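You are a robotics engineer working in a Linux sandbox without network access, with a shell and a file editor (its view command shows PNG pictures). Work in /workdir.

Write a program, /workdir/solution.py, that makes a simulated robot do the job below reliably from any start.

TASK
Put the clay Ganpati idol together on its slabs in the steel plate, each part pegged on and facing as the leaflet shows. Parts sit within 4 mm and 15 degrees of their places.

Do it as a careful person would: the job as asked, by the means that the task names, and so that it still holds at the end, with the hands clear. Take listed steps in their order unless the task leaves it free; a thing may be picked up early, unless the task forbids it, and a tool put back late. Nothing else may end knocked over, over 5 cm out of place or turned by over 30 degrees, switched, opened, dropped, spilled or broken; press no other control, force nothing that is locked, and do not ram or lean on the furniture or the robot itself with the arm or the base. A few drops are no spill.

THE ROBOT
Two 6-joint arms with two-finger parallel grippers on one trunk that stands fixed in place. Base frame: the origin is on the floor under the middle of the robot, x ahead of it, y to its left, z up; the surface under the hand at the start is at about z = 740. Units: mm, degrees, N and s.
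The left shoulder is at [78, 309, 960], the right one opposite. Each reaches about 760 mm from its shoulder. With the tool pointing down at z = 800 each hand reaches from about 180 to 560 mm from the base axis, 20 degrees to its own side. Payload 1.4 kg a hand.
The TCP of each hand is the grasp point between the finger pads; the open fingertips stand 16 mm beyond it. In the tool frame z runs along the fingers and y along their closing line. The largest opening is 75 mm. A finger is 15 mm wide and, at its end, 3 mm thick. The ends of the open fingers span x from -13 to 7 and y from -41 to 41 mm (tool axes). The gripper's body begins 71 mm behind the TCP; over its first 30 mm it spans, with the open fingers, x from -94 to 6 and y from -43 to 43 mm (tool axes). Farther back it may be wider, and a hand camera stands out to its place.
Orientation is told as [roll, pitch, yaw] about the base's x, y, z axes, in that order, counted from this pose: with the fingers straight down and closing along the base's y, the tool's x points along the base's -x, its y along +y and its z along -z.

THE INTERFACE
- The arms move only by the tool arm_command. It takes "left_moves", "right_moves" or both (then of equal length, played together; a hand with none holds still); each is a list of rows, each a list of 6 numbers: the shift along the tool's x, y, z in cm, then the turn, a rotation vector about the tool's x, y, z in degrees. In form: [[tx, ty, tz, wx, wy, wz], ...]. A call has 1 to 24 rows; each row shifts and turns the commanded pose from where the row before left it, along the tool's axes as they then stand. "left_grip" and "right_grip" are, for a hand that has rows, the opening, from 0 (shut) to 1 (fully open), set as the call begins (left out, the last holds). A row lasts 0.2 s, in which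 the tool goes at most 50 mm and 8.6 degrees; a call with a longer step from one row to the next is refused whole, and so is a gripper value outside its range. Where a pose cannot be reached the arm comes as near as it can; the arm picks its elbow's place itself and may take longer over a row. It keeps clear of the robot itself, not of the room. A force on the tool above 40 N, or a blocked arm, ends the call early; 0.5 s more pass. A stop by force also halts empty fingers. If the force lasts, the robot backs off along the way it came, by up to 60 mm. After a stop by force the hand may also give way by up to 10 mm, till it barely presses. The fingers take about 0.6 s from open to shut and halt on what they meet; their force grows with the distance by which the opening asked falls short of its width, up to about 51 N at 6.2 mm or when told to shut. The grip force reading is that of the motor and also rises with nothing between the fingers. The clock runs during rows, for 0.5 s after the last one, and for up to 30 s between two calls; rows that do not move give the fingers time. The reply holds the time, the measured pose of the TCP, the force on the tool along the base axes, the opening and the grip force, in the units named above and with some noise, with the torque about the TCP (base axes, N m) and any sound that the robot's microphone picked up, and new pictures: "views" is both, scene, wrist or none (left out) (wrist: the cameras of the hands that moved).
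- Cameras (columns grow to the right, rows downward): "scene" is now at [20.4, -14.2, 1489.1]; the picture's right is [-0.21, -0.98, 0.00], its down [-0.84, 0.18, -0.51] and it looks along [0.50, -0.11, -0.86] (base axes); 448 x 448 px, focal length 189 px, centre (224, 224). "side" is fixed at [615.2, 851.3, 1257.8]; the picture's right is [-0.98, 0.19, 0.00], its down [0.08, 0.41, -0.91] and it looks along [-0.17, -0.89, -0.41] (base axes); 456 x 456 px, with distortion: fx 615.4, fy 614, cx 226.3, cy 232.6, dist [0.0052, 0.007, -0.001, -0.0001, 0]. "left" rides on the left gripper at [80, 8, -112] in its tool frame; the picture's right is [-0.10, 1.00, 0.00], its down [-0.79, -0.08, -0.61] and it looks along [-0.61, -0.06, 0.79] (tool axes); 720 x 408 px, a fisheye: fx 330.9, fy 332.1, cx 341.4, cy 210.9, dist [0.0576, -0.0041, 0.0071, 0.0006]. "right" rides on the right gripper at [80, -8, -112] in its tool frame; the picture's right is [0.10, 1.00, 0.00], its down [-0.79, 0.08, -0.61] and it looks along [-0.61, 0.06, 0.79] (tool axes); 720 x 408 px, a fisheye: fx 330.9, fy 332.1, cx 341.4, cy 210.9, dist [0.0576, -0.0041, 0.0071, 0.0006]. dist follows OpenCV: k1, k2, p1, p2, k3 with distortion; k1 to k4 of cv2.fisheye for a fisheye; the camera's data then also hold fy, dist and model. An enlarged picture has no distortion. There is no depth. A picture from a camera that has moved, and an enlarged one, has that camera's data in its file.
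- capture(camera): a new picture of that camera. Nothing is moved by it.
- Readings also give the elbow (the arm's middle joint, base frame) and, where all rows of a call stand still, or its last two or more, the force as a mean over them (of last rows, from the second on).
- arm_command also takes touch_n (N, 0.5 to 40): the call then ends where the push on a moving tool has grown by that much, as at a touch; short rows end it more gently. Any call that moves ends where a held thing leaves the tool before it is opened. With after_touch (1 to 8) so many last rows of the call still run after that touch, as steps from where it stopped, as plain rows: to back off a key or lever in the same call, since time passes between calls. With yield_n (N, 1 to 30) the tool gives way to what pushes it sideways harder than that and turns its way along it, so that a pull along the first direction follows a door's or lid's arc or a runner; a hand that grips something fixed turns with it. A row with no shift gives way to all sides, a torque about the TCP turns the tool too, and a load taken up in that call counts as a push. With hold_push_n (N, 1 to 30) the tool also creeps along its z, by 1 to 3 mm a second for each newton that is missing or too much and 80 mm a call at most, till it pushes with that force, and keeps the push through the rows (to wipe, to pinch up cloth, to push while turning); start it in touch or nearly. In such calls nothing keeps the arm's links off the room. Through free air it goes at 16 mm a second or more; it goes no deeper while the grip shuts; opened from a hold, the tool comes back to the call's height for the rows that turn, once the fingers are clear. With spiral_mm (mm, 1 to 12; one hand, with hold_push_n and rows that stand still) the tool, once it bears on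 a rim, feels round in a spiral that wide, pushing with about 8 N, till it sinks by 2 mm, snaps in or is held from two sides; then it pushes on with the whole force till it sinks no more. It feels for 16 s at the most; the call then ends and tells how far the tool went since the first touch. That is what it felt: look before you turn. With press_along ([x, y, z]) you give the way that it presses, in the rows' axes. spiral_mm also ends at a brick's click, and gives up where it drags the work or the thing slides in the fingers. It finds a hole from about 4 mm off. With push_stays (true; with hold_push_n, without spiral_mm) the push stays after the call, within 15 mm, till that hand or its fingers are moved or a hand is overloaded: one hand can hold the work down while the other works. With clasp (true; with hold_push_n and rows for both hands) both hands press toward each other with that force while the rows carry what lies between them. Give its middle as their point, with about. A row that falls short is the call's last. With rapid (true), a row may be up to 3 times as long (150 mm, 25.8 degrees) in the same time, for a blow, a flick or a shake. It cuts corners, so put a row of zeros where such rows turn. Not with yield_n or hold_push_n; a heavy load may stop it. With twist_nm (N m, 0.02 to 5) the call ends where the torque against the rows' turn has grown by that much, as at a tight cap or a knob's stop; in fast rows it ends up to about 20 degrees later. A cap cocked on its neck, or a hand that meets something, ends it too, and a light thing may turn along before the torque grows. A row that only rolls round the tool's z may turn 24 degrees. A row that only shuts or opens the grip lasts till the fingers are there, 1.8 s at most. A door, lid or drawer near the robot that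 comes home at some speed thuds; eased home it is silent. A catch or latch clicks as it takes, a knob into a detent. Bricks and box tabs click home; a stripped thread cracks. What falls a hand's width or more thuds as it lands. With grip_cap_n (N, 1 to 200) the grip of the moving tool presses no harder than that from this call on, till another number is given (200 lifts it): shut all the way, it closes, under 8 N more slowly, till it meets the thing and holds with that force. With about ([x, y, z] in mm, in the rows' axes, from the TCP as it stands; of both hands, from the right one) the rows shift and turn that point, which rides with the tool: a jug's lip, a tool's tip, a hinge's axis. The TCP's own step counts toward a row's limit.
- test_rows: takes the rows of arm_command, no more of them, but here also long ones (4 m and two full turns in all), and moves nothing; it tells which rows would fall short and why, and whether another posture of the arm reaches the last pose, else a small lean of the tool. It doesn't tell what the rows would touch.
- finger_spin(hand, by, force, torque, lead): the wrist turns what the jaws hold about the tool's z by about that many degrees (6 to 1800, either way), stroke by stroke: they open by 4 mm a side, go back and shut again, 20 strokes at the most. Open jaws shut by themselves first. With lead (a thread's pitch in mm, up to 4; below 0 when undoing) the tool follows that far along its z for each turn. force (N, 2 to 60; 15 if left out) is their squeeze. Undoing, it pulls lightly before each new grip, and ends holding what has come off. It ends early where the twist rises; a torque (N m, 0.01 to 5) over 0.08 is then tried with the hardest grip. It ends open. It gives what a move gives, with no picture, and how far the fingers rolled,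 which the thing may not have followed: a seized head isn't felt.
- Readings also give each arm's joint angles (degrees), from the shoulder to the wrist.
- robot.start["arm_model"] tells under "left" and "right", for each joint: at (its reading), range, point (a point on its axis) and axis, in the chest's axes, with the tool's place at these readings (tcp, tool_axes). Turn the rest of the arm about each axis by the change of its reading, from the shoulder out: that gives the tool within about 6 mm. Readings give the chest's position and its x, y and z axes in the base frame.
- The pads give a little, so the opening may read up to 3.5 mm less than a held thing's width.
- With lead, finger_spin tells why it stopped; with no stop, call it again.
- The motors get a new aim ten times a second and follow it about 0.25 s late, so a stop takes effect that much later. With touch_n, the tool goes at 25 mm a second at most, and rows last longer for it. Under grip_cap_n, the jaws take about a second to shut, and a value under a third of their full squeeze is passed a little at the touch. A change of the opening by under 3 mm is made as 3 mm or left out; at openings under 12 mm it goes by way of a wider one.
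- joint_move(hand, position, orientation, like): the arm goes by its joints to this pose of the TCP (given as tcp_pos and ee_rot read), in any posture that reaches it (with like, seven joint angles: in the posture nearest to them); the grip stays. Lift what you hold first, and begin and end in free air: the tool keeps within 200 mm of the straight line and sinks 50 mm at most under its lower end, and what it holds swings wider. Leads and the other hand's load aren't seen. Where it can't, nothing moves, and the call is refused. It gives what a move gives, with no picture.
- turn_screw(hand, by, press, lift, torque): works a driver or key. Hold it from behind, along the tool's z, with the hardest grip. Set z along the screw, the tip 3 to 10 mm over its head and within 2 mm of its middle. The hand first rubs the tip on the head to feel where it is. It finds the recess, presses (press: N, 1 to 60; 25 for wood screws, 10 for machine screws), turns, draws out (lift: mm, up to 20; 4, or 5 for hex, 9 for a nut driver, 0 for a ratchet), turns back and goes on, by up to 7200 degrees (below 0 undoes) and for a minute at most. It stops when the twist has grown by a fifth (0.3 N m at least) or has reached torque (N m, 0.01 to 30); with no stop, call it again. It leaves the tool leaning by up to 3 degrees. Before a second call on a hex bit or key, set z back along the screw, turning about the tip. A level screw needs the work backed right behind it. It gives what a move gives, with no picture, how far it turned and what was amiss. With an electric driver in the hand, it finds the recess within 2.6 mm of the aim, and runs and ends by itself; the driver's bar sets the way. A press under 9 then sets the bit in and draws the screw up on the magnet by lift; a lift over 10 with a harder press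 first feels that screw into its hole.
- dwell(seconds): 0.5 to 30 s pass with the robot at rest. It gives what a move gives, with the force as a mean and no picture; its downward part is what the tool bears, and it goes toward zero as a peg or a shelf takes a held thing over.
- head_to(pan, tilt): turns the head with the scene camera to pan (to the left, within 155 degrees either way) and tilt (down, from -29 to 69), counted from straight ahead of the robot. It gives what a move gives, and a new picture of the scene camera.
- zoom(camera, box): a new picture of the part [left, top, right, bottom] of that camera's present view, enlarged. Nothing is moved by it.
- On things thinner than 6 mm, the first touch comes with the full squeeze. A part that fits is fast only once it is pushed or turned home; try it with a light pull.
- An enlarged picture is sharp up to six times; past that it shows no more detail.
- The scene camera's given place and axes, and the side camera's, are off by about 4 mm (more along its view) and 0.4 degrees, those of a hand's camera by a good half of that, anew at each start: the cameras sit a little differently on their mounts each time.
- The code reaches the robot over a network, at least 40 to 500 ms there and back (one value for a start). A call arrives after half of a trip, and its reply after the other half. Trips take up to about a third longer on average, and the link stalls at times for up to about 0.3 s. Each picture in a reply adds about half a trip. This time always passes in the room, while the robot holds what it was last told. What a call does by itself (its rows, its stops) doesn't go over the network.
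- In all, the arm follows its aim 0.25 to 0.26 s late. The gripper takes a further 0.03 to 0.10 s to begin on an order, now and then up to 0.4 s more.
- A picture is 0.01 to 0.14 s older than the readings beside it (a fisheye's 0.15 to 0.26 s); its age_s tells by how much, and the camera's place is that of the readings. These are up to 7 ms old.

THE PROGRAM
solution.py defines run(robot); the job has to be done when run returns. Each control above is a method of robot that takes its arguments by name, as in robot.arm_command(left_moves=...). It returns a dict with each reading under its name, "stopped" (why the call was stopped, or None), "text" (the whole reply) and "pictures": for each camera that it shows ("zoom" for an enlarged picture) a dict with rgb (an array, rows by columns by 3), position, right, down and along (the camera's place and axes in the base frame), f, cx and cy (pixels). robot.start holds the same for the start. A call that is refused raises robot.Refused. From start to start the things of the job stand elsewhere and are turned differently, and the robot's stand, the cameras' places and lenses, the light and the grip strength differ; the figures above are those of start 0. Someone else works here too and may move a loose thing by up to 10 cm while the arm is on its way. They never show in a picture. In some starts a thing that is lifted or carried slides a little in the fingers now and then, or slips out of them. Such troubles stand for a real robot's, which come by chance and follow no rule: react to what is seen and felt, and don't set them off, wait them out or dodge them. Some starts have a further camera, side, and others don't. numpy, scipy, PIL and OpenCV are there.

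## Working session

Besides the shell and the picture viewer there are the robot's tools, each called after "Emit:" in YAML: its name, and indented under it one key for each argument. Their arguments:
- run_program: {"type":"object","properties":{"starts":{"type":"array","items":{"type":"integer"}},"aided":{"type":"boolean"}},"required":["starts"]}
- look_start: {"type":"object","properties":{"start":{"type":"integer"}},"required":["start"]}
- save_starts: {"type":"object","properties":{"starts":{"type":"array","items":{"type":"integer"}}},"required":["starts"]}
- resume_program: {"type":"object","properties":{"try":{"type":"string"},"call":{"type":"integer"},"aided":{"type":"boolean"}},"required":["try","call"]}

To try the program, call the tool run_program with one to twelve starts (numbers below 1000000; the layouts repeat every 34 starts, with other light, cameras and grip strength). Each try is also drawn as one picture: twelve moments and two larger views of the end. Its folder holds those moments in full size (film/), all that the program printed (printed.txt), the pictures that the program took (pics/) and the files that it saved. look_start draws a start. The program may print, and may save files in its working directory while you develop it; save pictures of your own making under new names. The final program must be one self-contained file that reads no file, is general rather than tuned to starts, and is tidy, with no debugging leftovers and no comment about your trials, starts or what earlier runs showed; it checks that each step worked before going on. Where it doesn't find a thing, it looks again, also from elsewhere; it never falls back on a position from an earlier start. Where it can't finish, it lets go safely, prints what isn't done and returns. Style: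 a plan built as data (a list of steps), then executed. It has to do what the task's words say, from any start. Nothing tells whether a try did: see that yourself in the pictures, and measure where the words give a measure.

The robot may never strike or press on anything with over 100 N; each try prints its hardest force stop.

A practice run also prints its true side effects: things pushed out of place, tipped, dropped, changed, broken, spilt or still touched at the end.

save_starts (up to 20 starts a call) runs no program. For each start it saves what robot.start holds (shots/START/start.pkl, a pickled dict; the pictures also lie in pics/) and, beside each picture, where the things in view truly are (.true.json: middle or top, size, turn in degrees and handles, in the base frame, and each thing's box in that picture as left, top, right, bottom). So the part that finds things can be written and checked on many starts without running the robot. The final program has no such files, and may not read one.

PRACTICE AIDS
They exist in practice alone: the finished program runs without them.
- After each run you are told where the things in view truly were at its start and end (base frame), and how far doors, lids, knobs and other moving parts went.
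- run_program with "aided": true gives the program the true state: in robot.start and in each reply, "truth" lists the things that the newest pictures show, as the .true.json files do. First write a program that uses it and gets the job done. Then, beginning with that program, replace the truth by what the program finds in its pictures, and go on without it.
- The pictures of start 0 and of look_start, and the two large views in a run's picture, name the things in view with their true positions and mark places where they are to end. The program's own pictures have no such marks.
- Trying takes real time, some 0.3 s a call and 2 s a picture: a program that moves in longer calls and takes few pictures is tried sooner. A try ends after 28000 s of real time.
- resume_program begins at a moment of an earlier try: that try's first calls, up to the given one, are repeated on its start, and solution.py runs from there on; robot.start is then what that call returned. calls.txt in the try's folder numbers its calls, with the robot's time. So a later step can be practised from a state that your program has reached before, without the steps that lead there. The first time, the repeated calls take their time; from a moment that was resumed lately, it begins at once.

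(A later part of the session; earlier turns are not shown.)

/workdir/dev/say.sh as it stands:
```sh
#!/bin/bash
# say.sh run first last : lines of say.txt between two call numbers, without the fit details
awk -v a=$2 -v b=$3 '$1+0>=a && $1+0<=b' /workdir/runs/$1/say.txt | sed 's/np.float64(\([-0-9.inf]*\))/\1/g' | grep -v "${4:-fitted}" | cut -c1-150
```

```bash
cd /workdir && cat src/74_handling.py src/62_routes.py
```

```text
# ======================================================================== taking, leaving and passing parts

GRIP, FIRM_GRIP = 20, 48
SLIPS = [(0 * Y, 7), (0 * Y, 18), *((sign * swing, 9) for swing in (14 * Y, 30 * Y, 15 * Z, 15 * X, 50 * Y, 75 * Y)
                                    for sign in (1, -1))]
HALO_SLIPS = [(swing * Y, 48) for swing in (0, 15, -15, 30, -30, 50, -50)]


def tips_over(piece, tool, gap):
    """How high the fingertips stand over a piece's lowest point."""
    tips = carried(tool, finger_balls(gap))
    return (tips[:, 2] - tips[:, 3]).min() - apply(piece.T, piece.solid.points)[:, 2].min()


class Handler:
    """Takes parts and lets them go."""

    def __init__(self, rig, scout):
        self.rig, self.scout = rig, scout

    @property
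    def room(self):
        return self.rig.room

    def sight(self, arm, piece, earlier, reach, needed=True):
        """Fits a piece anew to a picture from where the arm stands; earlier views tell how deep it lies in that."""
        arm.settle()
        views = close_ups(piece, [*earlier, arm.look(piece.centre, 1.15 * piece.radius + 22)])
        drift = loosely(np.eye(4), piece.centre, 0.5, reach / 2.5)
        chain = (*drift, *loosely(piece.T, piece.centre, 2, 1))
        shots = [Shot(view, () if view is views[-1] else (*drift, *loosely(view.T, piece.centre, 0, 0.7)),
                      {piece: (piece.solid, chain)}, self.room.hiding(piece)) for view in views]
        slide(shots[-1:], drift[1], reach)
        fit(shots)
        share = agreement(shots[-1:], piece)[0]
        log('sighted', round(share, 2), (end_of(chain) - piece.T)[:3, 3], rotvec((end_of(chain) @ inv(piece.T))[:3, :3]))  # dev
        keep('sight', shots)  # dev
        if share < 0.45:
            if needed:
                raise Trouble('it is not where it was seen')
            return earlier
        piece.T = end_of(chain)
        return [shot.view for shot in shots]

    def grasp(self, arm, piece, grasp, width, views):
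        """Shuts the fingers on a piece, so that it lies at grasp in the tool's axes."""
        goal, opening = piece.T @ inv(grasp), width + TO_TAKE
        self.rig.approach(arm, goal, -self.rig.stand_off(arm, goal, piece, opening) * goal[:3, 2], opening)
        start = arm.tool
        try:
            for back, step, reach in ((18, 11, 7), (0, 5, 3)):
                views = self.sight(arm, piece, views, reach, needed=not arm.other.load)
                goal = backed(piece.T @ inv(grasp), back)
                low = not arm.other.load and tips_over(piece, goal, opening) < 5
                left = arm.creep(goal, goal[:3, 2], step, 1.0 + back / 10, give=8)
                if left > (8 if low else 3.5):
                    raise Trouble('the fingers met something on their way')
            if low and (left > 3.5 or piece.kind is EAR and piece.T[2, 2] < 0.75):
                self.touch_down(arm, piece)
            arm.wait(3, grip=0, grip_cap_n=GRIP)
            arm.wait(2)
            log('gripped', round(width, 1), arm.gap, arm.reply[arm.hand + '_finger_force'], (arm.tool - goal)[:3, 3])  # dev
            if not (6 if piece.kind is HALO else max(width - 8, 1.5)) < arm.gap < width + (2.6 if arm.other.load else 4):
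                arm.wait(1, grip=opening)
                raise Trouble('the fingers did not close on it as they should')
        except Trouble:
            self.withdraw(arm, -arm.tool[:3, 2], (arm.tool - start)[:3, 3] @ arm.tool[:3, 2])
            raise
        held = inv(arm.tool) @ piece.T
        arm.load = Piece(piece.kind, squared(piece.kind, shifted(held, (grasp - held)[1, 3] * Y)))
        arm.load.sure = True
        if piece.kind is HALO:
            arm.wait(2, grip=0, grip_cap_n=FIRM_GRIP)

    @staticmethod
    def touch_down(arm, piece):
        """Sets the fingertips on the ground, so that a flat part can't slip out under them and its height is known."""
        height = tips_over(piece, arm.tool, arm.gap)
        left = arm.creep(shifted(arm.tool, -(max(height, 0) + 7) * Z), -Z, 2, guided=20, give=4)
        log('tips', round(height, 1), round(left, 1), round(tips_over(piece, arm.tool, arm.gap), 1))  # dev
        if left > 0.7:
            piece.T = shifted(piece.T, np.clip(tips_over(piece, arm.tool, arm.gap), -3, 5) * Z)

    def withdraw(self, arm, way, distance, careful=14):
        """Moves the tool straight off, gently at first."""
        tool = arm.tool
        for _ in range(2):
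            arm.recover_aim()
            try:
                arm.creep(shifted(tool, min(careful, distance) * way), way, 3.5, give=8)
                if distance > careful:
                    arm.steer(shifted(tool, distance * way))
                return
            except OutOfReach:
                self.rig.step_aside(arm.other)

    def pick(self, arm, piece, grasp, width, views):
        way = self.room.way_out(piece)
        if views[-1].hand != arm.hand:
            views = self.sight_from_afar(arm, piece, views)
        self.grasp(arm, piece, grasp, width, views)
        self.room.loose.remove(piece)
        pegged = self.room.pegged(piece)
        if pegged and piece.kind is HALO:
            self.room.turn_board(piece.centre, 0.8 * rotvec((arm.held.T @ inv(piece.T))[:3, :3])[2])
        self.withdraw(arm, way, LIFT[2], 18 if pegged else 8)
        if self.see_load(arm) > 6:
            arm.load.sure = False

    def sight_from_afar(self, arm, piece, views):
        """Brings a piece that the other arm's camera has seen into this arm's reckoning."""
        self.scout.take_vantage(arm, piece.centre, [piece], views)
        return self.sight(arm, piece, views, 12)

    def see_load(self, arm, watcher=None):
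        """Finds how the load lies between the fingers; tells by how many mm it has slid.

        The halo takes the other arm as a watcher, since the hand's own camera sees its disc edge-on."""
        arm.settle()
        if arm.gap < 1.5:
            raise Trouble('it has slipped out of the fingers')
        load, tool, fits = arm.load, arm.tool, []
        if load.kind is HALO and abs(load.T[1, 1]) > 0.95 and not watcher:
            return 0.0
        view = close_ups(arm.held, [(watcher or arm).look(arm.held.centre, 1.15 * load.radius + 22)])[0]
        for swing, reach in HALO_SLIPS if watcher else SLIPS:
            chain = (tool, *loosely(turned(load.T, swing, PINCH), PINCH, (4, 9, 4), (reach / 2.3, 1, reach / 2.3)))
            shots = [Shot(view, (), {load: (load.solid, chain)})]
            slide(shots, chain[2], (reach, 0, reach))
            fit(shots, (4, 3, 2, 1.3, 0.9))
            found, length = agreement(shots, load)
            share = found * min(length / 40, 1)
            fits.append((share - 0.14 * bool(fits) - norm(swing) / 600, share, length, inv(tool) @ end_of(chain), shots))
            if fits[-1][0] > 0.76:
                break
        _, share, length, T, shots = max(fits, key=lambda entry: entry[0])
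        log('load', len(fits), round(share, 2), (T - load.T)[:3, 3], rotvec((T @ inv(load.T))[:3, :3]), arm.gap)  # dev
        keep('load', shots)  # dev
        if share < 0.4:
            load.sure = length < 40
            return 0.0 if load.sure else np.inf
        slid = norm(apply(T, load.solid.points) - apply(load.T, load.solid.points)).mean()
        load.T, load.sure = T, True
        return slid

    def release(self, arm):
        """Opens the fingers as wide as suits what stands round them; gives the piece as they leave it."""
        piece, openings = arm.held, np.clip(arm.gap + 1.5 + np.array([TO_LEAVE, 10, 14, 19]), 12.5, OPEN)
        q = arm.solve(backed(arm.tool, np.array([0, 6, 14, 24, 36])))[0]
        obstacles = [piece, *self.room.obstacles(), *arm.other.obstacles()[1:4]]
        gaps = [np.minimum(arm.leeway(q, opening, obstacles), 5).sum() for opening in openings]
        arm.load, piece.share, piece.sure = None, 0.9, True
        arm.wait(2, grip=openings[np.argmax(gaps)])
        return piece

    def back_off(self, arm, piece):
        self.withdraw(arm, -arm.tool[:3, 2], self.rig.stand_off(arm, arm.tool, piece, arm.gap))

    def put_down(self, arm, tool):
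        rest = set_down(arm.load.kind, tool @ arm.load.T, self.room.levels)
        self.rig.approach(arm, tool, LIFT)
        self.see_load(arm)
        tool = rest @ inv(arm.load.T)
        arm.steer(shifted(tool, 14 * Z))
        depth = 5 if arm.load.sure else 15
        left = arm.creep(shifted(tool, -depth * Z), -Z, 2, guided=depth + 8, give=4) - depth
        log('put down', left)  # dev
        if left > 11 and arm.load.sure and arm.load.kind is not HALO:
            self.room.furniture.insert(0, Box.standing(arm.held.centre[:2], (30, 30), 0, TABLE + 25))
            self.withdraw(arm, Z, LIFT[2] - left)
            raise Trouble('something lies where it was to rest')
        piece = self.release(arm)
        piece.T = set_down(piece.kind, piece.T, self.room.levels)
        self.room.loose.append(piece)
        self.back_off(arm, piece)

    def hand_over(self, giver, tool, grasp, width):
        taker = giver.other
        self.rig.step_aside(taker)
        self.rig.travel(giver, giver.solve(tool)[0])
        self.see_load(giver)
        piece, giver.load.sure = giver.held, False
        views = self.sight_from_afar(taker, piece, [giver.look(piece.centre, 1.15 * piece.radius + 22)])
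        giver.load.sure = True
        self.grasp(taker, piece, grasp, width, views)
        self.back_off(giver, self.release(giver))
        self.see_load(taker)

# ======================================================================== how a part gets to its place

LIFT = 45 * Z
EASY = 7.0


@dataclass
class Route:
    """What to do with a part held in one of some grasps: 'seat' it, 'rest' it or 'pass' it on, with the tool at a pose.

    To pass it, the other hand takes it in the grasp given by onward, at a width."""
    cost: float
    grasp: int
    action: str
    tool: np.ndarray
    onward: np.ndarray = None
    width: float = 0.0


def seat_choices(kind, seat):
    """The poses (n, 1, 4, 4) in which a part can go onto its peg, and their costs.

    The halo stands farthest off; it may lean forward till it is let go."""
    if kind is HALO:
        leans = np.array([[0], [1.5], [3]])
        return seat @ pose(rot(X, leans), kind.hole) @ pose(p=np.negative(kind.hole)), 3 * leans
    seats = alike_poses(kind, seat)[:, None]
    return seats, np.minimum(angle(seats[..., :3, 1], seat[:3, 1]) / 4, 5) * (kind is BELLY)


class Planner:
    """Weighs the ways to bring a piece to the seat of a step: at once, by way of the table, or from hand to hand.

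    The grasps that were tried before cost more, and so does a change of grasp with each of them.
    If daring, it also weighs grasps that are apt to slip. With keep_off, the piece is only to be put aside, clear of
    those bodies."""

    def __init__(self, arms, room, step, piece, tried, daring=False, keep_off=None):
        self.arms, self.room, self.piece, self.kind, self.keep_off = arms, room, piece, step.kind, keep_off
        self.step, self.lift = step, LIFT[2] * room.way_out(piece)
        self.lying, self.obstacles, self.finals = room.resting(piece), room.obstacles(piece), {}
        self.detour, self.daring, self.begun = 2.0 + 2 * len(tried), daring, Counter()
        self.grasps, self.widths, self.costs = self.ways_to_hold(self.obstacles)
        for grasp in tried:
            self.costs += 4 * np.any([resemble(self.grasps, alike) for alike in alike_poses(step.kind, grasp)], 0)
        self.seats, self.seat_costs = seat_choices(step.kind, room.seat(step))
        self.way_out = -(step.length + 25) * room.seat(step)[:3, :3] @ step.kind.way_in
        self.placings = {arm: self.placing(arm, self.grasps, self.widths, slack=11) for arm in arms}

    def placing(self, arm, grasps, widths, grace=0.0, slack=0.0):
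        return Visits(arm, self.seats @ inv(grasps), widths, self.seat_costs, TO_LEAVE, self.way_out, self.obstacles,
                      grace, slack)

    def ways_to_hold(self, obstacles):
        """The piece's poses in the tool's axes, the widths there, and their costs."""
        piece, arm = Piece(self.kind, self.lying), min(self.arms, key=lambda arm: norm(self.piece.centre - SHOULDER[arm.hand]))
        grasps, widths, costs = map(np.array, zip(*grasps_of(self.kind, self.piece.T[2, :3])))
        sound = slipperiness(piece, grasps, widths) < 100
        found = [*zip(grasps[sound], widths[sound], costs[sound]),
                 *makeshift_grasps(arm, piece, grasps[sound], self.lift, obstacles)]
        grasps, widths, costs = map(np.array, zip(*found))
        costs = np.where(costs < (70 if self.daring else 30), costs + slipperiness(piece, grasps, widths), np.inf)
        return grasps[costs < 100], widths[costs < 100], costs[costs < 100]

    def picks(self, arm, grasps, widths, obstacles):
        tools = alike_poses(self.kind, self.lying)[:, None] @ inv(grasps)
        eyes = (backed(tools, 35) @ arm.model.mount)[..., :3, 3]
        hidden = sum(post.hides(eyes.reshape(-1, 3), self.piece.centre).reshape(eyes.shape[:2]) for post in self.room.posts)
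        return Visits(arm, tools, widths, 9 * hidden, TO_TAKE, self.lift, obstacles)

    def final_grasps(self, arm):
        if arm not in self.finals:
            self.finals[arm] = varied(self.placings[arm], self.grasps, self.costs, 70)
        return self.finals[arm]

    def first_grasp(self):
        """The arm that is to take the piece where it lies, the piece's pose in its tool and the width there, or None."""
        picks = {arm: self.picks(arm, self.grasps, self.widths, self.obstacles) for arm in self.arms}
        options = [(cost, arm, grasp) for arm in self.arms if self.keep_off is None
                   for grasp, cost in zip(*cheapest([picks[arm], self.placings[arm]], 1, self.costs))]
        log('direct', [(round(cost, 1), arm.hand) for cost, arm, _ in options])  # dev
        if min((cost for cost, _, _ in options), default=np.inf) > EASY + self.detour:
            for arm in self.arms:
                chosen, costs = varied(picks[arm], self.grasps, self.costs, 70)
                routes = self.detours(arm, self.grasps[chosen], self.widths[chosen], costs) if len(chosen) else []
                options += [(route.cost, arm, chosen[route.grasp]) for route in routes]
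                log('detours', arm.hand, len(chosen), [(round(route.cost, 1), route.action) for route in routes])  # dev
        if options:
            _, arm, grasp = min(options, key=lambda option: option[0])
            return arm, inv(picks[arm].best(grasp)) @ self.lying, self.widths[grasp]
        return None

    def hindrance(self):
        """The loose part that keeps the hands from this piece, and the bodies of the arm that would take it; or None."""
        near = [other for other in self.room.loose if 0 < norm(other.centre - self.piece.centre) < 280]
        obstacles = self.room.obstacles(self.piece, *near)
        grasps, widths, costs = self.ways_to_hold(obstacles)
        for arm in self.arms:
            picks, options = self.picks(arm, grasps, widths, obstacles), []
            for grasp, cost in zip(*cheapest([picks], 20, costs)):
                q = arm.solve(backed(picks.best(grasp), np.array([0, 18, STAND_OFF])))[0]
                blocking = [other for other in near if arm.leeway(q, widths[grasp] + TO_TAKE, [other]).min() < 1]
                if blocking:
                    options.append((cost + 10 * len(blocking), blocking[0], arm.obstacles(picks.best(grasp))))
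            if options:
                return min(options, key=lambda option: option[0])[1:]
        return None

    def onward(self, arm):
        """The best route for the piece as the arm holds it. If that is not known for sure, it has to be set down.

        An action costs more with each time that the arm has begun it in vain."""
        def cost(route):
            return route.cost + 6 * self.begun[arm, route.action]

        G, width = arm.load.T[None], np.array([arm.gap + 1.5])
        placing = self.placing(arm, G, width, 1.5, 6)
        routes = [Route(total, 0, 'seat', placing.best(0)) for total in cheapest([placing])[1] if self.keep_off is None]
        if not arm.load.sure:
            routes = list(self.by_table(arm, G, width, np.zeros(1), 1.5))
        elif not routes or cost(routes[0]) > EASY + self.detour:
            routes += self.detours(arm, G, width, np.zeros(1), 1.5)
        log('onward', [(round(cost(route), 1), route.action) for route in routes])  # dev
        route = min(routes, key=cost) if routes else self.anywhere(arm)
        self.begun[arm, route.action] += 1
        return route

    def detours(self, arm, grasps, widths, costs, grace=0.0):
        routes = list(self.by_table(arm, grasps, widths, costs, grace))
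        return routes + list(self.by_hand(arm, grasps, widths, costs, grace) if self.keep_off is None else [])

    def rests(self):
        """Poses in which the piece can be left at the free spots: upright, or as it lay."""
        solid, boards, yaws = self.kind.solid, self.room.boards, rot(Z, np.arange(0, 360, 30))
        axes = [] if self.kind is TRUNK else list(yaws[:max(12 // self.kind.alike, 1)])
        if self.lying[2, 2] < 0.75 or self.kind is TRUNK:
            axes += list(yaws @ self.lying[:3, :3])
        rests = np.reshape([set_down(self.kind, pose(R, spot - R @ solid.centre), boards)
                            for spot in self.room.free_spots(self.piece, self.keep_off or []) for R in axes], (-1, 4, 4))
        balls = carried(rests, balls_round(solid, 6))
        standing = [*self.room.furniture, self.room.rim, *self.room.pieces(self.piece), *(self.keep_off or [])]
        return rests[(clearance(standing, balls) > 8) & (np.ptp(level_at(boards, balls[..., :3]), axis=1) == 0)]

    def by_table(self, arm, grasps, widths, costs, grace):
        """Routes to a rest from which an arm can seat the piece, and at a high cost one to any rest.

        A part with a broad foot may be left leaning, since it rights itself."""
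        def visits(arm, grasps, widths, costs, turns):
            tools = turns[:, None] @ inv(grasps)[:, None]
            return Visits(arm, tools.reshape(-1, len(rests), 4, 4), np.tile(widths, len(turns))[:, None],
                          np.tile(costs, len(turns))[:, None], TO_TAKE, LIFT, self.obstacles, grace)

        rests, count = self.rests(), len(grasps)
        if not len(rests):
            return
        if self.kind in (MODAK, CROWN) and self.lying[2, 2] < 0.9:
            leaning = turned(grasps, 25 * np.sign(grasps[:, 0, 2:3]) * Y, apply(grasps, self.kind.hole))
            grasps, widths, costs = np.r_[grasps, leaning], np.tile(widths, 2), np.r_[costs, costs + 3]
        upright, turns = rests[:, 2, 2] > 0.99, alike_poses(self.kind, rests, 12)
        leave = visits(arm, grasps, widths, costs, np.where(upright[:, None, None], turns, rests))
        ring = rests[:, None, :3, 3] + 55 * bearing(np.arange(0, 360, 30), 0)
        cramped = (np.ptp(level_at(self.room.boards, ring), axis=1) > 0) | self.room.in_plate(ring).any(1)
        base = self.detour + 1.5 * cramped + (6 + 4 * cramped) * (upright & (self.kind in (EAR, HALO)))
        options = [cheapest([leave], 1, base + 30 + abs(rests[:, 1, 3]) / 50 - 8 * upright * (self.lying[2, 2] < 0.75))]
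        for taker in self.arms:
            chosen, onward = (column[:240 // (2 + len(turns))] for column in self.final_grasps(taker))
            if len(chosen):
                take = visits(taker, self.grasps[chosen], self.widths[chosen], onward, turns)
                options.append(cheapest([leave, take], 1, base))
        for columns, totals in options:
            for k, cost in zip(columns, totals):
                yield Route(cost, leave.cost[:, k].argmin() % count, 'rest', leave.best(k))

    def anywhere(self, arm):
        """A route to a free spot, on which the piece is left whichever way up suits the hand."""
        spots = self.room.free_spots(self.piece, [])
        axes = turn(RANDOM.normal(0, (20, 20, 60), (30, 3))) @ DOWN @ arm.load.T[:3, :3]
        rests = [set_down(self.kind, pose(R, spot - R @ self.kind.solid.centre), self.room.boards) for spot in spots for R in axes]
        tools = shifted(np.reshape(rests, (-1, 4, 4)) @ inv(arm.load.T), np.outer([0, 4, 8], Z)[:, None])
        leave = Visits(arm, tools, arm.gap + 1.5, np.array([[0], [4], [8]]), TO_LEAVE, LIFT, self.obstacles, 1.5)
        for k, cost in zip(*cheapest([leave])):
            return Route(cost, 0, 'rest', leave.best(k))
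        raise Trouble('there is no place to leave it')

    def by_hand(self, giver, grasps, widths, costs, grace):
        """A route by way of the other hand. An ear is not taken edge to edge, since it would shoot out."""
        turns = alike_poses(self.kind, np.eye(4), 12)
        chosen, onward = (np.repeat(column[:480 // len(turns)], len(turns)) for column in self.final_grasps(giver.other))
        others, other_widths = self.grasps[chosen] @ np.resize(turns, (len(chosen), 4, 4)), self.widths[chosen]
        total = self.detour + 2 + costs[:, None] + onward
        total[(angle(grasps[:, None, 2, :3], others[:, 2, :3]) < 70) | (other_widths > 30) & (self.kind is EAR)] = np.inf
        taker = np.concatenate([carried(inv(others), balls) for balls in
                                (finger_balls(other_widths), finger_balls(other_widths + TO_TAKE), wrist_balls(False))], 1)
        for row, G, width in zip(total, grasps, widths):
            apart = np.flatnonzero(np.isfinite(row))
            gaps = clearance(hand_bodies(inv(G), width) + hand_bodies(inv(G), width + TO_TAKE)[1:], taker[apart], 10)
            row[apart] += crowding(gaps - 2 + grace)
        for _ in range(12):
            if not np.isfinite(total).any():
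                break
            i, j = np.unravel_index(total.argmin(), total.shape)
            for cost, tool in self.meetings(giver, grasps[i], others[j]):
                yield Route(total[i, j] + cost, i, 'pass', tool, others[j], other_widths[j])
                return
            total[np.outer(angle(grasps[:, 2, :3], grasps[i, 2, :3]) < 20, angle(others[:, 2, :3], others[j, 2, :3]) < 20)] = np.inf

    def meetings(self, giver, grasp, other):
        """Poses of the giver's tool at which the other hand can take the piece, with their costs; the best first."""
        nearest = self.room.base[0, 3] - 140
        places = RANDOM.uniform((nearest, -200, 830), (520, 220, 960), (7000, 3))
        poses = pose(Rotation.random(len(places), RANDOM).as_matrix(), places)
        tools = {giver: poses @ inv(grasp), giver.other: poses @ inv(other)}
        margin = np.min([arm.solve(backed(T, back))[1] for arm, T in tools.items() for back in (0, STAND_OFF)], 0)
        costs = (12 / np.maximum(margin, 1) + self.room.in_plate(places, 20) + (places[:, 2] - 850) / 100
                 + np.maximum(nearest + 60 - places[:, 0], 0) / 50)
        for k in np.argsort(costs + 100 * (margin < 6))[:min((margin >= 6).sum(), 40)]:
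            postures = {arm: arm.solve(backed(T[k], np.array([0, STAND_OFF])))[0] for arm, T in tools.items()}
            if all(arm.allowed(q).all() and arm.leeway(q, 50, self.obstacles + arm.other.obstacles(tools[arm.other][k])[:1],
                                                       False).min() > 8 for arm, q in postures.items()):
                yield costs[k], tools[giver][k]
```

```bash
cd /workdir && cat src/72_looking.py; cat dev/devrun.py; cat dev/show.py
```

```text
# ======================================================================== finding out where things are

NEIGHBOURHOOD = 95.0


def is_gone(share, length):
    """Whether so little of an outline is borne out that the thing can't be there."""
    return share < 0.3 and length > 40


class Scout:
    """Keeps the room up to date with the cameras."""

    def __init__(self, rig):
        self.rig, self.robot, self.scene_error, self.inspected = rig, rig.robot, np.eye(4), []

    @property
    def room(self):
        return self.rig.room

    def overview(self, pan=-10, tilt=58):
        """The table as the scene camera shows it with the empty arms out of the way."""
        for arm in self.rig.arms:
            self.rig.step_aside(arm)
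        whole = View.of(self.robot.head_to(pan=pan, tilt=tilt)['pictures']['scene'])
        uv = whole.project([(x, y, TABLE) for x in range(180, 860, 20) for y in range(-760, 560, 20)])
        tiles, side = [], 75
        for top in np.arange(uv[:, 1].min(), uv[:, 1].max() - 12, 62):
            u = uv[(uv[:, 1] >= top) & (uv[:, 1] < top + side), 0]
            for left in np.linspace(u.min(), u.max() - side, int(np.ceil((np.ptp(u) - side) / 64)) + 1):
                corner = np.clip([left, top], 0, len(whole.rgb) - side).astype(int)
                reply = self.robot.zoom(camera='scene', box=[*corner.tolist(), *(corner + side).tolist()])
                tiles.append(View.of(reply['pictures']['zoom']))
        plan = mosaic(tiles, whole, (150, -800), (930, 620))
        plan.T = self.scene_error @ plan.T
        return plan

    def locate_slabs(self):
        """An overview that shows the slabs, and their pose."""
        for pan, tilt in ((-10, 58), (-22, 52), (2, 62)):
            plan = self.overview(pan, tilt)
            base = find_base(plan)
            if base is not None:
                error = pose(p=(base[:3, 3] - plan.eye) * (TABLE - base[2, 3]) / (base[2, 3] - plan.eye[2]))
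                return plan, base, error
        raise Trouble('the slabs are not to be seen')

    def survey(self):
        """Finds the slabs, the furniture and the parts roughly, from above."""
        plan, base, error = self.locate_slabs()
        self.scene_error, plan.T, base = error @ self.scene_error, error @ plan.T, error @ base
        self.rig.room, self.rig.doubt = Room(base, *find_furniture(plan, base)), 18
        self.guess(plan, False)

    def guess(self, plan, in_plate):
        """Puts what an overview shows in the place of earlier guesses, as far as it explains the clay there."""
        def shows(piece, known):
            region = silhouette(piece, plan)
            return not region.any() or unexplained(plan, known)[region].mean() > 0.3

        room, earlier = self.room, self.room.loose
        room.loose = [piece for piece in earlier if piece.sure and shows(piece, [])]
        room.loose += recognise(plan, self.missing(), room.pieces(), room.levels,
                                lambda at: room.on_table(at) and (in_plate or not room.in_plate(at)))
        room.loose += [piece for piece in earlier if piece not in room.loose and shows(piece, room.pieces())]
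        keep('plan', plan, room)  # dev

    def missing(self):
        """The kinds of the parts that are neither seated, nor held, nor surely found."""
        kinds = [step.kind for step in PLAN if step.name not in self.room.seated]
        for piece in [arm.load for arm in self.rig.arms if arm.load] + [piece for piece in self.room.loose if piece.sure]:
            if piece.kind in kinds:
                kinds.remove(piece.kind)
        return kinds

    def calibrate(self):
        """Learns the arms' errors from the pegs of the bare slabs, seen in many postures."""
        rig, base, sightings = self.rig, self.room.base, []
        for arm in rig.arms:
            visited, matched = [arm.q], [True]
            while sum(matched) <= 10 and len(visited) < 20:
                rig.visit(arm, rig.vantages(arm, apply(base, BASE_PEGS), (200, 400), (25, 88),
                                            lambda ways, q: -cdist(q, visited).min(1) / 20))
                visited.append(arm.q)
                view = arm.look(base[:3, 3] + 25 * Z, 130)
                match = match_base_pegs(view, base, 50)
                matched.append(bool(match))
                if match:
                    sightings.append(Sighting(view, arm.posture, *match))
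                elif not any(matched[-5:]):
                    raise Trouble('the slabs are not where they were seen')
            log('matched', np.int8(matched))  # dev
            rig.step_aside(arm)
        models = {arm.hand: arm.model for arm in rig.arms}
        misses = calibrate(sightings, models, base)[1] if sightings else []
        sightings = [sighting for sighting, miss in zip(sightings, misses) if miss < 2.5]
        if min(sum(sighting.view.hand == hand for sighting in sightings) for hand in HANDS) < 5:
            raise Trouble('the pegs on the slabs do not show well enough')
        found, misses = calibrate(sightings, models, base)
        log('calibrated', misses, (found - base)[:3, 3])  # dev
        self.room.move(found @ inv(base))
        self.scene_error, rig.doubt = found @ inv(base) @ self.scene_error, 0

    def take_vantage(self, arm, centre, pieces, earlier, ranges=(220, 340), elevations=(20, 85)):
        """Brings a camera to see a place or the pieces there from another side than earlier pictures did."""
        def dislike(ways, _):
            return 8 * np.maximum(ways @ sides.T - 0.4, 0).max(1, initial=0) + 3 * (ways[:, 2] - 0.75) ** 2

        sides = np.reshape([unit(view.eye - centre) for view in earlier], (-1, 3))
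        points = centre + 15 * np.r_[bearing(np.arange(0, 360, 90), 0), [Z]]
        if norm((arm.other.tool[:3, 3] - centre)[:2]) < 260:
            self.rig.step_aside(arm.other)
        self.rig.visit(arm, self.rig.vantages(arm, points, ranges, elevations, dislike, pieces))

    def inspect(self, centre, pieces=()):
        """Looks at a place closely and brings the loose parts there up to date; gives those, and the pictures."""
        def near(at, radius=0.0):
            return (norm((at - centre)[:2]) < NEIGHBOURHOOD + 0.3 * radius and room.on_table(at)
                    and all(view.shows(view.project(at), 0.5 * radius * view.scale(at)) for view in views))

        arm = min((arm for arm in self.rig.arms if not arm.load), key=lambda arm: norm(centre - SHOULDER[arm.hand]))
        room, views = self.room, []
        for _ in range(2):
            self.take_vantage(arm, centre, pieces, views)
            views.append(arm.look(centre, 135))
        if room.in_plate(centre):
            self.fit_idol([view.facing(centre, 135, 2) for view in views], centre, 8)
        expected = [piece for piece in room.loose if piece in pieces or near(piece.centre, piece.radius)]
        found = [piece for piece in sorted(expected, key=lambda piece: -piece.share) if self.confirm(piece, views)]
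        unseated = [step.kind for step in PLAN if step.name not in room.seated]
        for view in views:
            for piece in recognise(view.facing(centre, 135, 1.6), unseated, room.pieces(), room.levels, near):
                expected.append(piece)
                room.loose.append(piece)
                if self.confirm(piece, views):
                    found.append(piece)
                    alike = [other for other in room.loose if other.sure and other.kind is piece.kind]
                    for other in alike if len(alike) > unseated.count(piece.kind) else []:
                        other.sure = other in found
        for piece in expected:
            if piece not in found and not self.is_bare(piece, views):
                room.loose.append(piece)
        for piece, twin in itertools.combinations(sorted(found, key=lambda piece: -piece.share), 2):
            if twin in room.loose and piece.distance(apply(twin.T, thinned(twin.solid.points, 100))).mean() < 4:
                room.loose.remove(twin)
        self.inspected.append(centre)
        return [piece for piece in found if piece in room.loose], views

    def is_bare(self, piece, views):
        """Whether pictures show a piece's place, and no clay there but that of other parts."""
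        known, clay = self.room.pieces(), []
        for view in close_ups(piece, views):
            points, normals = piece.rim(view.eye, [*known, *view.hidden_by], 2, view)
            if len(points):
                clay += list(sample(unexplained(view, known), view.project(points - 3 * normals)[None])[0])
        under_others = any(other.distance(piece.centre[None])[0] < 5 for other in known)
        return np.mean(clay) < 0.2 if len(clay) > piece.radius else under_others

    def confirm(self, piece, views):
        """Makes sure of a loose piece from close pictures, or strikes it off."""
        known = self.room.hiding(piece)
        seen = tested([piece], close_ups(piece, views), known)[0] if piece.sure else piece
        if not piece.sure or seen.share < piece.share - 0.12:
            seen = identify(piece, views, known, self.room.levels)
        log('seen', piece.kind.shape.__name__, piece.sure, round(seen.share, 2), seen.centre - piece.centre)  # dev
        keep('confirm', seen, views, known)  # dev
        piece.sure = seen.share > 0.62
        if piece.sure:
            piece.T, piece.share = rolled_right(seen, views).T, seen.share
        else:
            self.room.loose.remove(piece)
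        return piece.sure

    def find(self, kind, seat):
        """The loose part of a kind that lies nearest to a seat, as close pictures have just shown it, and those."""
        looked = []
        for search in (list, self.look_over, lambda: self.unseen_places(looked[:1])):
            places, before = search(), len(looked)
            while True:
                likely = sorted((piece for piece in self.room.loose if piece.kind is kind
                                 and sum(norm(piece.centre - at) < 25 for at in looked[before:]) <= 2 * piece.sure),
                                key=lambda piece: norm(piece.centre - seat) - 300 * piece.sure)[:1]
                if not likely and not places:
                    break
                centre = likely[0].centre if likely else places.pop(0)
                looked += [centre] * len(likely)
                with contextlib.suppress(OutOfReach):
                    found, views = self.inspect(centre, likely)
                    for piece in found:
                        if piece.kind is kind and (piece in likely or norm(piece.centre - centre) < 25):
                            return piece, views
        raise Lost('it is nowhere to be seen')

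    def look_over(self):
        """Renews the guesses from a new overview; gives their places."""
        self.guess(self.overview(), True)
        return [piece.centre for piece in sorted(self.room.loose, key=lambda piece: piece.share) if not piece.sure]

    def unseen_places(self, last_seen):
        """Places all over the table: first those round where a part was last seen, or else on the boards."""
        room = self.room
        places = np.array([(room.base[0, 3] + ahead, y, BOARD)
                           for ahead in range(-190, 280, 115) for y in range(-690, 500, 115)])
        places = places[room.on_table(places)]
        if last_seen:
            return list(places[np.argsort(norm(places - last_seen[0]))])
        ranks = np.min([np.maximum(board.distance(places), 0) for board in room.levels], 0)
        ranks += 300 * room.in_plate(places) + 300 * (cdist(places, [*self.inspected, Z]).min(1) < 50)
        return list(places[np.argsort(ranks)])

    def fit_idol(self, views, pivot, reach, doubted=(), holder=None, swing=4.0):
        """Fits the seated parts and a holder's load to pictures, in the first one's reckoning; gives their shares."""
        room, idol = self.room, loosely(np.eye(4), pivot, (0.4, 0.4, 0.7), reach / 3)
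        things = {}
        for name, piece in room.seated.items():
            play = (0, 0) if name == 'slabs' else ((2, 2, 6), 1.2) if name in doubted else ((0.8, 0.8, 2), 0.4)
            things[name] = piece.solid, (*idol, *loosely(piece.T, apply(piece.T, piece.kind.hole), *play))
        if holder:
            things['load'] = holder.load.solid, (holder.tool, *loosely(holder.load.T, PINCH, (2, swing, 2), (2, 1, 2)))
        shots = [Shot(view, () if view is views[0] else loosely(view.T, pivot, 0.4, reach / 2), things, room.loose)
                 for view in views]
        for shot in shots if reach > 4 else []:
            slide([shot], shot.camera[1] if shot is not shots[0] else idol[1], reach)
        fit(shots, (3, 2.5, 2, 1.3, 0.9, 0.9))
        log('fitted', 'idol', idol[1].x, 'cam', *(shot.camera[1].x[3:] for shot in shots[1:]),  # dev
            *((name, things[name][1][-2].x) for name in (['load'] if holder else [*doubted][-1:])))  # dev
        keep('observe', shots)  # dev
        for name, piece in room.seated.items():
            piece.T = end_of(things[name][1])
        if holder:
            holder.load.T = inv(holder.tool) @ end_of(things['load'][1])
        return {name: agreement(shots, name) for name in things}

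    def review(self, doubted, may_have_moved=True):
        """Looks at the idol from several sides; gives the shares of its parts."""
        room = self.room
        centre, views = apply(room.base, (0, 0, 60)), []
        for arm in self.rig.arms:
            for _ in range(0 if arm.load else 3 if arm.other.load else 2):
                self.take_vantage(arm, centre, list(room.seated.values()), views, (260, 380), (12, 60))
                views.append(arm.look(centre, 135, 2))
        shares = self.fit_idol(views, centre, 8, doubted)
        if may_have_moved and shares['slabs'][0] < 0.35:
            _, base, error = self.locate_slabs()
            room.move_idol(error @ base)
            return self.review(doubted, False)
        for name in doubted:
            if shares[name][0] < 0.5 and room.seated[name].kind not in (SLABS, TRUNK):
                shares[name] = max(shares[name][0], self.seek_turned(room.seated[name], views)), shares[name][1]
        room.level()
        return shares

    def seek_turned(self, piece, views):
        """Gives the share of a seated part that has turned on its peg, and its pose then; or else 0."""
        foot, yaws = apply(piece.T, piece.kind.hole), np.arange(0, 360 / piece.kind.alike, 24)
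        best = tested([Piece(piece.kind, turned(piece.T, yaw * Z, foot)) for yaw in yaws], close_ups(piece, views),
                      self.room.pieces(piece))[0]
        log('turned', round(best.share, 2), rotvec((best.T @ inv(piece.T))[:3, :3]))  # dev
        if best.share < 0.65:
            return 0.0
        piece.T = best.T
        return best.share
"""Development wrapper: logs calls, keeps pictures of the fits, saves and restores the job's state."""
import sys,os,pickle,time,traceback; sys.path.insert(0,'/workdir/dev')
import numpy as np, cv2
np.set_printoptions(precision=1,suppress=True,linewidth=220)
def kname(L,solid):
    for n in 'SLABS BOLSTER BELLY RIGHT_LEG LEFT_LEG CHEST BLESSING_ARM OPEN_ARM HEAD TRUNK EAR CROWN MOUSE MODAK HALO FINGER WRIST'.split():
        if getattr(L,n).__dict__.get('solid') is solid: return n
def pv(L,v): return dict(jpg=cv2.imencode('.jpg',v.rgb,[cv2.IMWRITE_JPEG_QUALITY,96,cv2.IMWRITE_JPEG_SAMPLING_FACTOR,cv2.IMWRITE_JPEG_SAMPLING_FACTOR_444])[1],T=v.T,f=v.f,c=v.c,hand=v.hand,hidden=[(kname(L,b.solid),b.T) for b in v.hidden_by])
def pp(L,p): return p and (kname(L,p.solid),p.T,p.share,p.sure)
def up(L,t):
    if t is None: return None
    p=L.Piece(getattr(L,t[0]),t[1],t[2]); p.sure=t[3]; return p
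def dump(L,job):
    r=job.room
    return dict(boards=[(b.T,b.half) for b in r.boards],furniture=[(b.T,b.half) for b in r.furniture],loose=[pp(L,p) for p in r.loose],seated={n:pp(L,p) for n,p in r.seated.items()},
        planner=job.planner and (job.planner.step.name,job.planner.lying,[]),arms=[dict(errors=a.model.errors,mount=a.model.nominal_mount,lens=(a.lens.f,a.lens.c,a.lens.fisheye),aim=a.aim,known=a.aim_known,load=pp(L,a.load),barred=a.barred,motors=a.motors,gap=a.gap) for a in job.rig.arms],
        scene_error=job.scout.scene_error,inspected=list(job.scout.inspected))
def restore(L,job,d):
    r=L.Room(np.eye(4),[L.Box(*b) for b in d['boards']],[L.Box(*b) for b in d['furniture']]); r.loose=[up(L,t) for t in d['loose']]; r.seated={n:up(L,t) for n,t in d['seated'].items()}; job.rig.room=r
    for a,s in zip(job.rig.arms,d['arms']):
        a.model.nominal_mount=s['mount']; a.model.set(s['errors']); a.lens=L.View(np.zeros((408,720,3),np.uint8),np.eye(4),*s['lens']); a.aim,a.aim_known,a.load,a.barred,a.motors,a.gap=s['aim'],s['known'],up(L,s['load']),s['barred'],s['motors'],s['gap']
    if job.holder: job.holder.load.sure=True
    if job.holder and d.get('planner'): n,T,c=d['planner']; job.planner=L.Planner(job.rig.arms,r,L.STEPS[n],L.Piece(job.holder.load.kind,T),[])
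    r.furniture=[L.Box(L.shifted(b.T,-23*L.Z),b.half-[8,8,0]) if abs(b.T[2,3]-695)<6 else b for b in r.furniture]
    job.scout.scene_error,job.scout.inspected=d['scene_error'],d['inspected']
class Rec:
    def __init__(s,robot,L):
        s.r=robot; s.L=L; s.start=robot.start; s.Refused=robot.Refused; s.n=0; s.troubles=0; s.cap=1e9; s.last=robot.start; s.f=open('log.pkl','ab'); s.rec('start',{},robot.start); L.DEV.say=s.say; L.DEV.keep=s.keep
    def put(s,e): pickle.dump(e,s.f); s.f.flush()
    def rec(s,name,args,r):
        e={k:v for k,v in r.items() if k!='pictures' and (k!='text' or r.get('stopped') or name=='test_rows' or 'sound' in v or 'reach' in v)}; e.update(_name=name,_args=args,_n=s.n,pictures={k:{**p,'rgb':None} for k,p in r.get('pictures',{}).items()}); s.put(e)
    def say(s,*a):
        s.troubles+=a[0]=='TROUBLE'
        with open('say.txt','a') as f: print(s.n,'t%.0f'%s.last.get('t',0),*(round(float(x),2) if isinstance(x,float) else x for x in a),file=f)
    def keep(s,what,*a):
        L=s.L; e=dict(_name=what,_n=s.n,t=s.last.get('t'))
        if what=='creep': e.update(v=a)
        elif what=='state': e.update(state=dump(L,a[0]),step=a[1].name); s.say('STATE',a[1].name,'cpu %.0f'%time.process_time())
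        elif what=='plan': e.update(view=pv(L,a[0]),loose=[pp(L,p) for p in a[1].loose])
        elif what=='confirm': e.update(shots=[dict(view=pv(L,v),things={'p':pp(L,a[0])[:2]},blockers=[(kname(L,b.solid),b.T) for b in a[2] if hasattr(b,'solid')],matches={}) for v in L.close_ups(a[0],a[1])],share=a[0].share)
        else: e.update(shots=[dict(view=pv(L,sh.view),T0=sh.picture.T,things={(n if isinstance(n,str) else 'p'):(kname(L,so),L.end_of(ch)) for n,(so,ch) in sh.things.items()},
             blockers=[(kname(L,b.solid),b.T) for b in sh.blockers if b not in sh.picture.hidden_by and hasattr(b,'solid')],matches={(n if isinstance(n,str) else 'p'):m for n,m in sh.matches.items()}) for sh in a[0]])
        s.put(e)
    def __getattr__(s,name):
        def f(**a):
            if s.last.get('t',0)>s.cap or os.path.exists('/workdir/KILL'): s.say('CAP'); raise SystemExit
            try: r=getattr(s.r,name)(**a)
            except s.Refused as e: s.say('REFUSED',name,str(e)[:200]); raise
            s.n+=1
            if 't' in r and 'left_tcp_pos' in r: s.last=r
            if r.get('stopped'): s.say('STOPPED',r['stopped'][:160])
            s.rec(name,a,r); return r
        return f
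def main(robot,L,steps=99,state=None,only=None,cap=5400,troubles=18):
    r=Rec(robot,L)
    try:
        if state:
            folder,n=state; E=[]
            with open(folder+'/log.pkl','rb') as f:
                while not (E and E[-1]['_name']=='state' and E[-1]['_n']>=n): E.append(pickle.load(f))
            r.start={**robot.start,'pictures':pickle.load(open('/workdir/shots/0/start.pkl','rb'))['pictures']}
            L.Job.prepare=lambda job:restore(L,job,E[-1]['state']) or True
        if only:
            def pick(job):
                s=next((s for s in L.PLAN if s.name in only and s.name not in job.room.seated and job.setbacks[s.name]<L.PATIENCE),None)
                if s is None: raise SystemExit
                return s
            L.Job.next_step=pick; cap,troubles=600+450*len(only),6
        go=L.Job.advance
        def limited(job,step):
            if len(job.room.seated)>steps or os.path.exists('/workdir/STOP') or r.troubles>=troubles: raise SystemExit
            go(job,step)
        L.Job.advance=limited; r.cap=r.start.get('t',0)+cap
        L.run(r)
    except SystemExit: pass
    except Exception: r.say(traceback.format_exc()); print(traceback.format_exc()[-600:])
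    r.say('END cpu %.0f'%time.process_time())
"""python dev/show.py run n1 n2 ...: draws the fits logged at those call numbers;  c a b: creep lines"""
import sys; sys.path.insert(0,'/workdir/dev')
from data import *
import lib
def body(t): return Body(getattr(lib,t[0]).solid,t[1])
def view_of(d):
    v=View(cv2.imdecode(d['jpg'],1),d['T'],d['f'],d['c']); v.hand=d['hand']; v.hidden_by=[body(t) for t in d['hidden']]; return v
def score(sh):
    for n in sh.rims:
        _,_,uv,d=sh.traced(n); m,s=nearest_edges(sh.picture,uv,d,.9); sh.matches[n]=1.5*np.array([(np.minimum(2*s,1)*np.exp(-(m/.9)**4)).sum(),len(uv)])
def shot_of(s):
    sh=Shot(view_of(s['view']),(),{n:(getattr(lib,k).solid,(T,)) for n,(k,T) in s['things'].items()},[body(t) for t in s['blockers']]); sh.trace(1.5); score(sh); return sh
def draw(sh,size=380):
    im=sh.picture.rgb.copy(); k=size/im.shape[1]; im=cv2.resize(im,(size,size),interpolation=cv2.INTER_AREA if k<1 else cv2.INTER_LINEAR)
    for n in sh.rims:
        _,_,uv,d=sh.traced(n); m,s=nearest_edges(sh.picture,uv,d,.9)
        for p,a in zip(uv,(s>.2)&(abs(m)<.8)): cv2.circle(im,tuple((p*k*16-8).astype(int)),10,(0,255,0) if a else (255,0,0),-1,cv2.LINE_AA,4)
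    return im
def sheet(ims,cols=4,out='/workdir/tmp/a.png'):
    cols=min(cols,len(ims)); ims=ims+[ims[0]*0]*(-len(ims)%cols); cv2.imwrite(out,np.concatenate([np.concatenate(ims[i:i+cols],1) for i in range(0,len(ims),cols)])[...,::-1])
if __name__=='__main__':
    L=load('/workdir/runs/'+sys.argv[1])
    if sys.argv[2]=='c':
        for e in L:
            if e['_name']=='creep' and int(sys.argv[3])<=e['_n']<=int(sys.argv[4]): l,a,p,f=e['v']; print(e['_n'],'%.1f'%l,a,'%.1f'%p,f)
    else:
        ims=[]
        for e in L:
            if 'shots' in e and str(e['_n']) in sys.argv[2:]:
                for s in e['shots'][-2:]: im=draw(shot_of(s)); cv2.putText(im,'%d %s'%(e['_n'],e['_name']),(4,14),0,.45,(255,255,0)); ims.append(im)
        sheet(ims)
```

```bash
cd /workdir && for r in "31 2080 2200" "32 2240 2330" "33 1930 2020"; do set -- $r; echo "== $1"; bash dev/say.sh 026_start$1 $2 $3 | head -30; done
```

```text
== 31
2083 t2754 arrived 3.1
2087 t2756 shares 0.68 0.92 [34.8  3.8]
2096 t2766 shares 0.66 0.94 [15.8  1.5]
2106 t2785 lowered -0.36
2109 t2786 shares 0.7 0.95 [-0.9  0.3]
2119 t2798 shares 0.75 0.92 [0.5 0.2]
2119 t2798 TROUBLE checking the idol the right arm finds no way
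2121 t2806 TROUBLE checking the idol the right arm finds no way
2123 t2807 TROUBLE checking the idol the right arm finds no way
2131 t2818 arrived 2.8
2131 t2818 TROUBLE taking the hands away the right arm finds no way
2133 t2820 END cpu 277
== 32
2244 t3194 gripped 10.2 8.7 39.8 [-0.3 -1.4 -4.3]
2256 t3218 STATE halo cpu 324
2256 t3218 onward [(39.1, 'rest'), (31.6, 'rest'), (12.3, 'rest')]
2260 t3226 arrived 5.3
2260 t3226 way True
2268 t3242 arrived 4.2
2282 t3267 put down -0.32
2288 t3277 STATE halo cpu 325
2288 t3277 TROUBLE halo the right arm finds no way
2290 t3283 STATE halo cpu 329
2290 t3283 TROUBLE halo the right arm finds no way
2292 t3285 STATE halo cpu 329
2292 t3285 TROUBLE halo the right arm finds no way
2294 t3287 STATE halo cpu 329
2294 t3287 TROUBLE halo the right arm finds no way
2296 t3288 STATE halo cpu 329
2296 t3288 TROUBLE halo the right arm finds no way
2298 t3290 STATE halo cpu 329
2298 t3290 TROUBLE halo the right arm finds no way
2300 t3292 TROUBLE checking the idol the right arm finds no way
2302 t3294 STATE halo cpu 329
2302 t3294 TROUBLE halo the right arm finds no way
2304 t3295 STATE halo cpu 329
2304 t3295 TROUBLE halo the right arm finds no way
2306 t3297 STATE halo cpu 329
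2306 t3297 TROUBLE halo the right arm finds no way
2308 t3299 STATE halo cpu 329
2308 t3299 TROUBLE halo the right arm finds no way
2310 t3301 STATE halo cpu 329
2310 t3301 TROUBLE halo the right arm finds no way
== 33
1931 t2512 arrived 1.4
1931 t2512 way True
1937 t2521 arrived 3.7
1939 t2522 load 1 0.95 [2.  0.5 0.7] [-0.3  0.9  0.9] 39.8
1941 t2526 arrived 2.9
1947 t2530 shares 0.98 0.79 [38.9  5.9]
1954 t2538 shares 0.88 0.82 [14.1  1. ]
1966 t2557 lowered 0.77
1970 t2560 shares 0.79 0.75 [0.2 0.6]
1980 t2570 shares 0.89 0.81 [2.1 4.8]
1980 t2570 STATE crown cpu 286
1980 t2570 TROUBLE crown the left arm finds no way
1982 t2582 STATE crown cpu 295
1982 t2582 TROUBLE crown the left arm finds no way
1984 t2583 STATE crown cpu 295
1984 t2583 TROUBLE crown the left arm finds no way
1986 t2585 STATE crown cpu 295
1986 t2585 TROUBLE crown the left arm finds no way
1988 t2586 STATE crown cpu 295
1988 t2586 TROUBLE crown the left arm finds no way
1990 t2588 STATE crown cpu 295
1990 t2588 TROUBLE crown the left arm finds no way
1992 t2589 STATE crown cpu 295
1992 t2589 TROUBLE crown the left arm finds no way
1994 t2591 STATE modak cpu 295
1996 t2594 arrived 3.5
2001 t2601 arrived 1.5
2003 t2602 seen modak False 1.0 [-4.7 -4.2 -4. ]
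2003 t2602 direct []
2003 t2602 detours left 0 []
```

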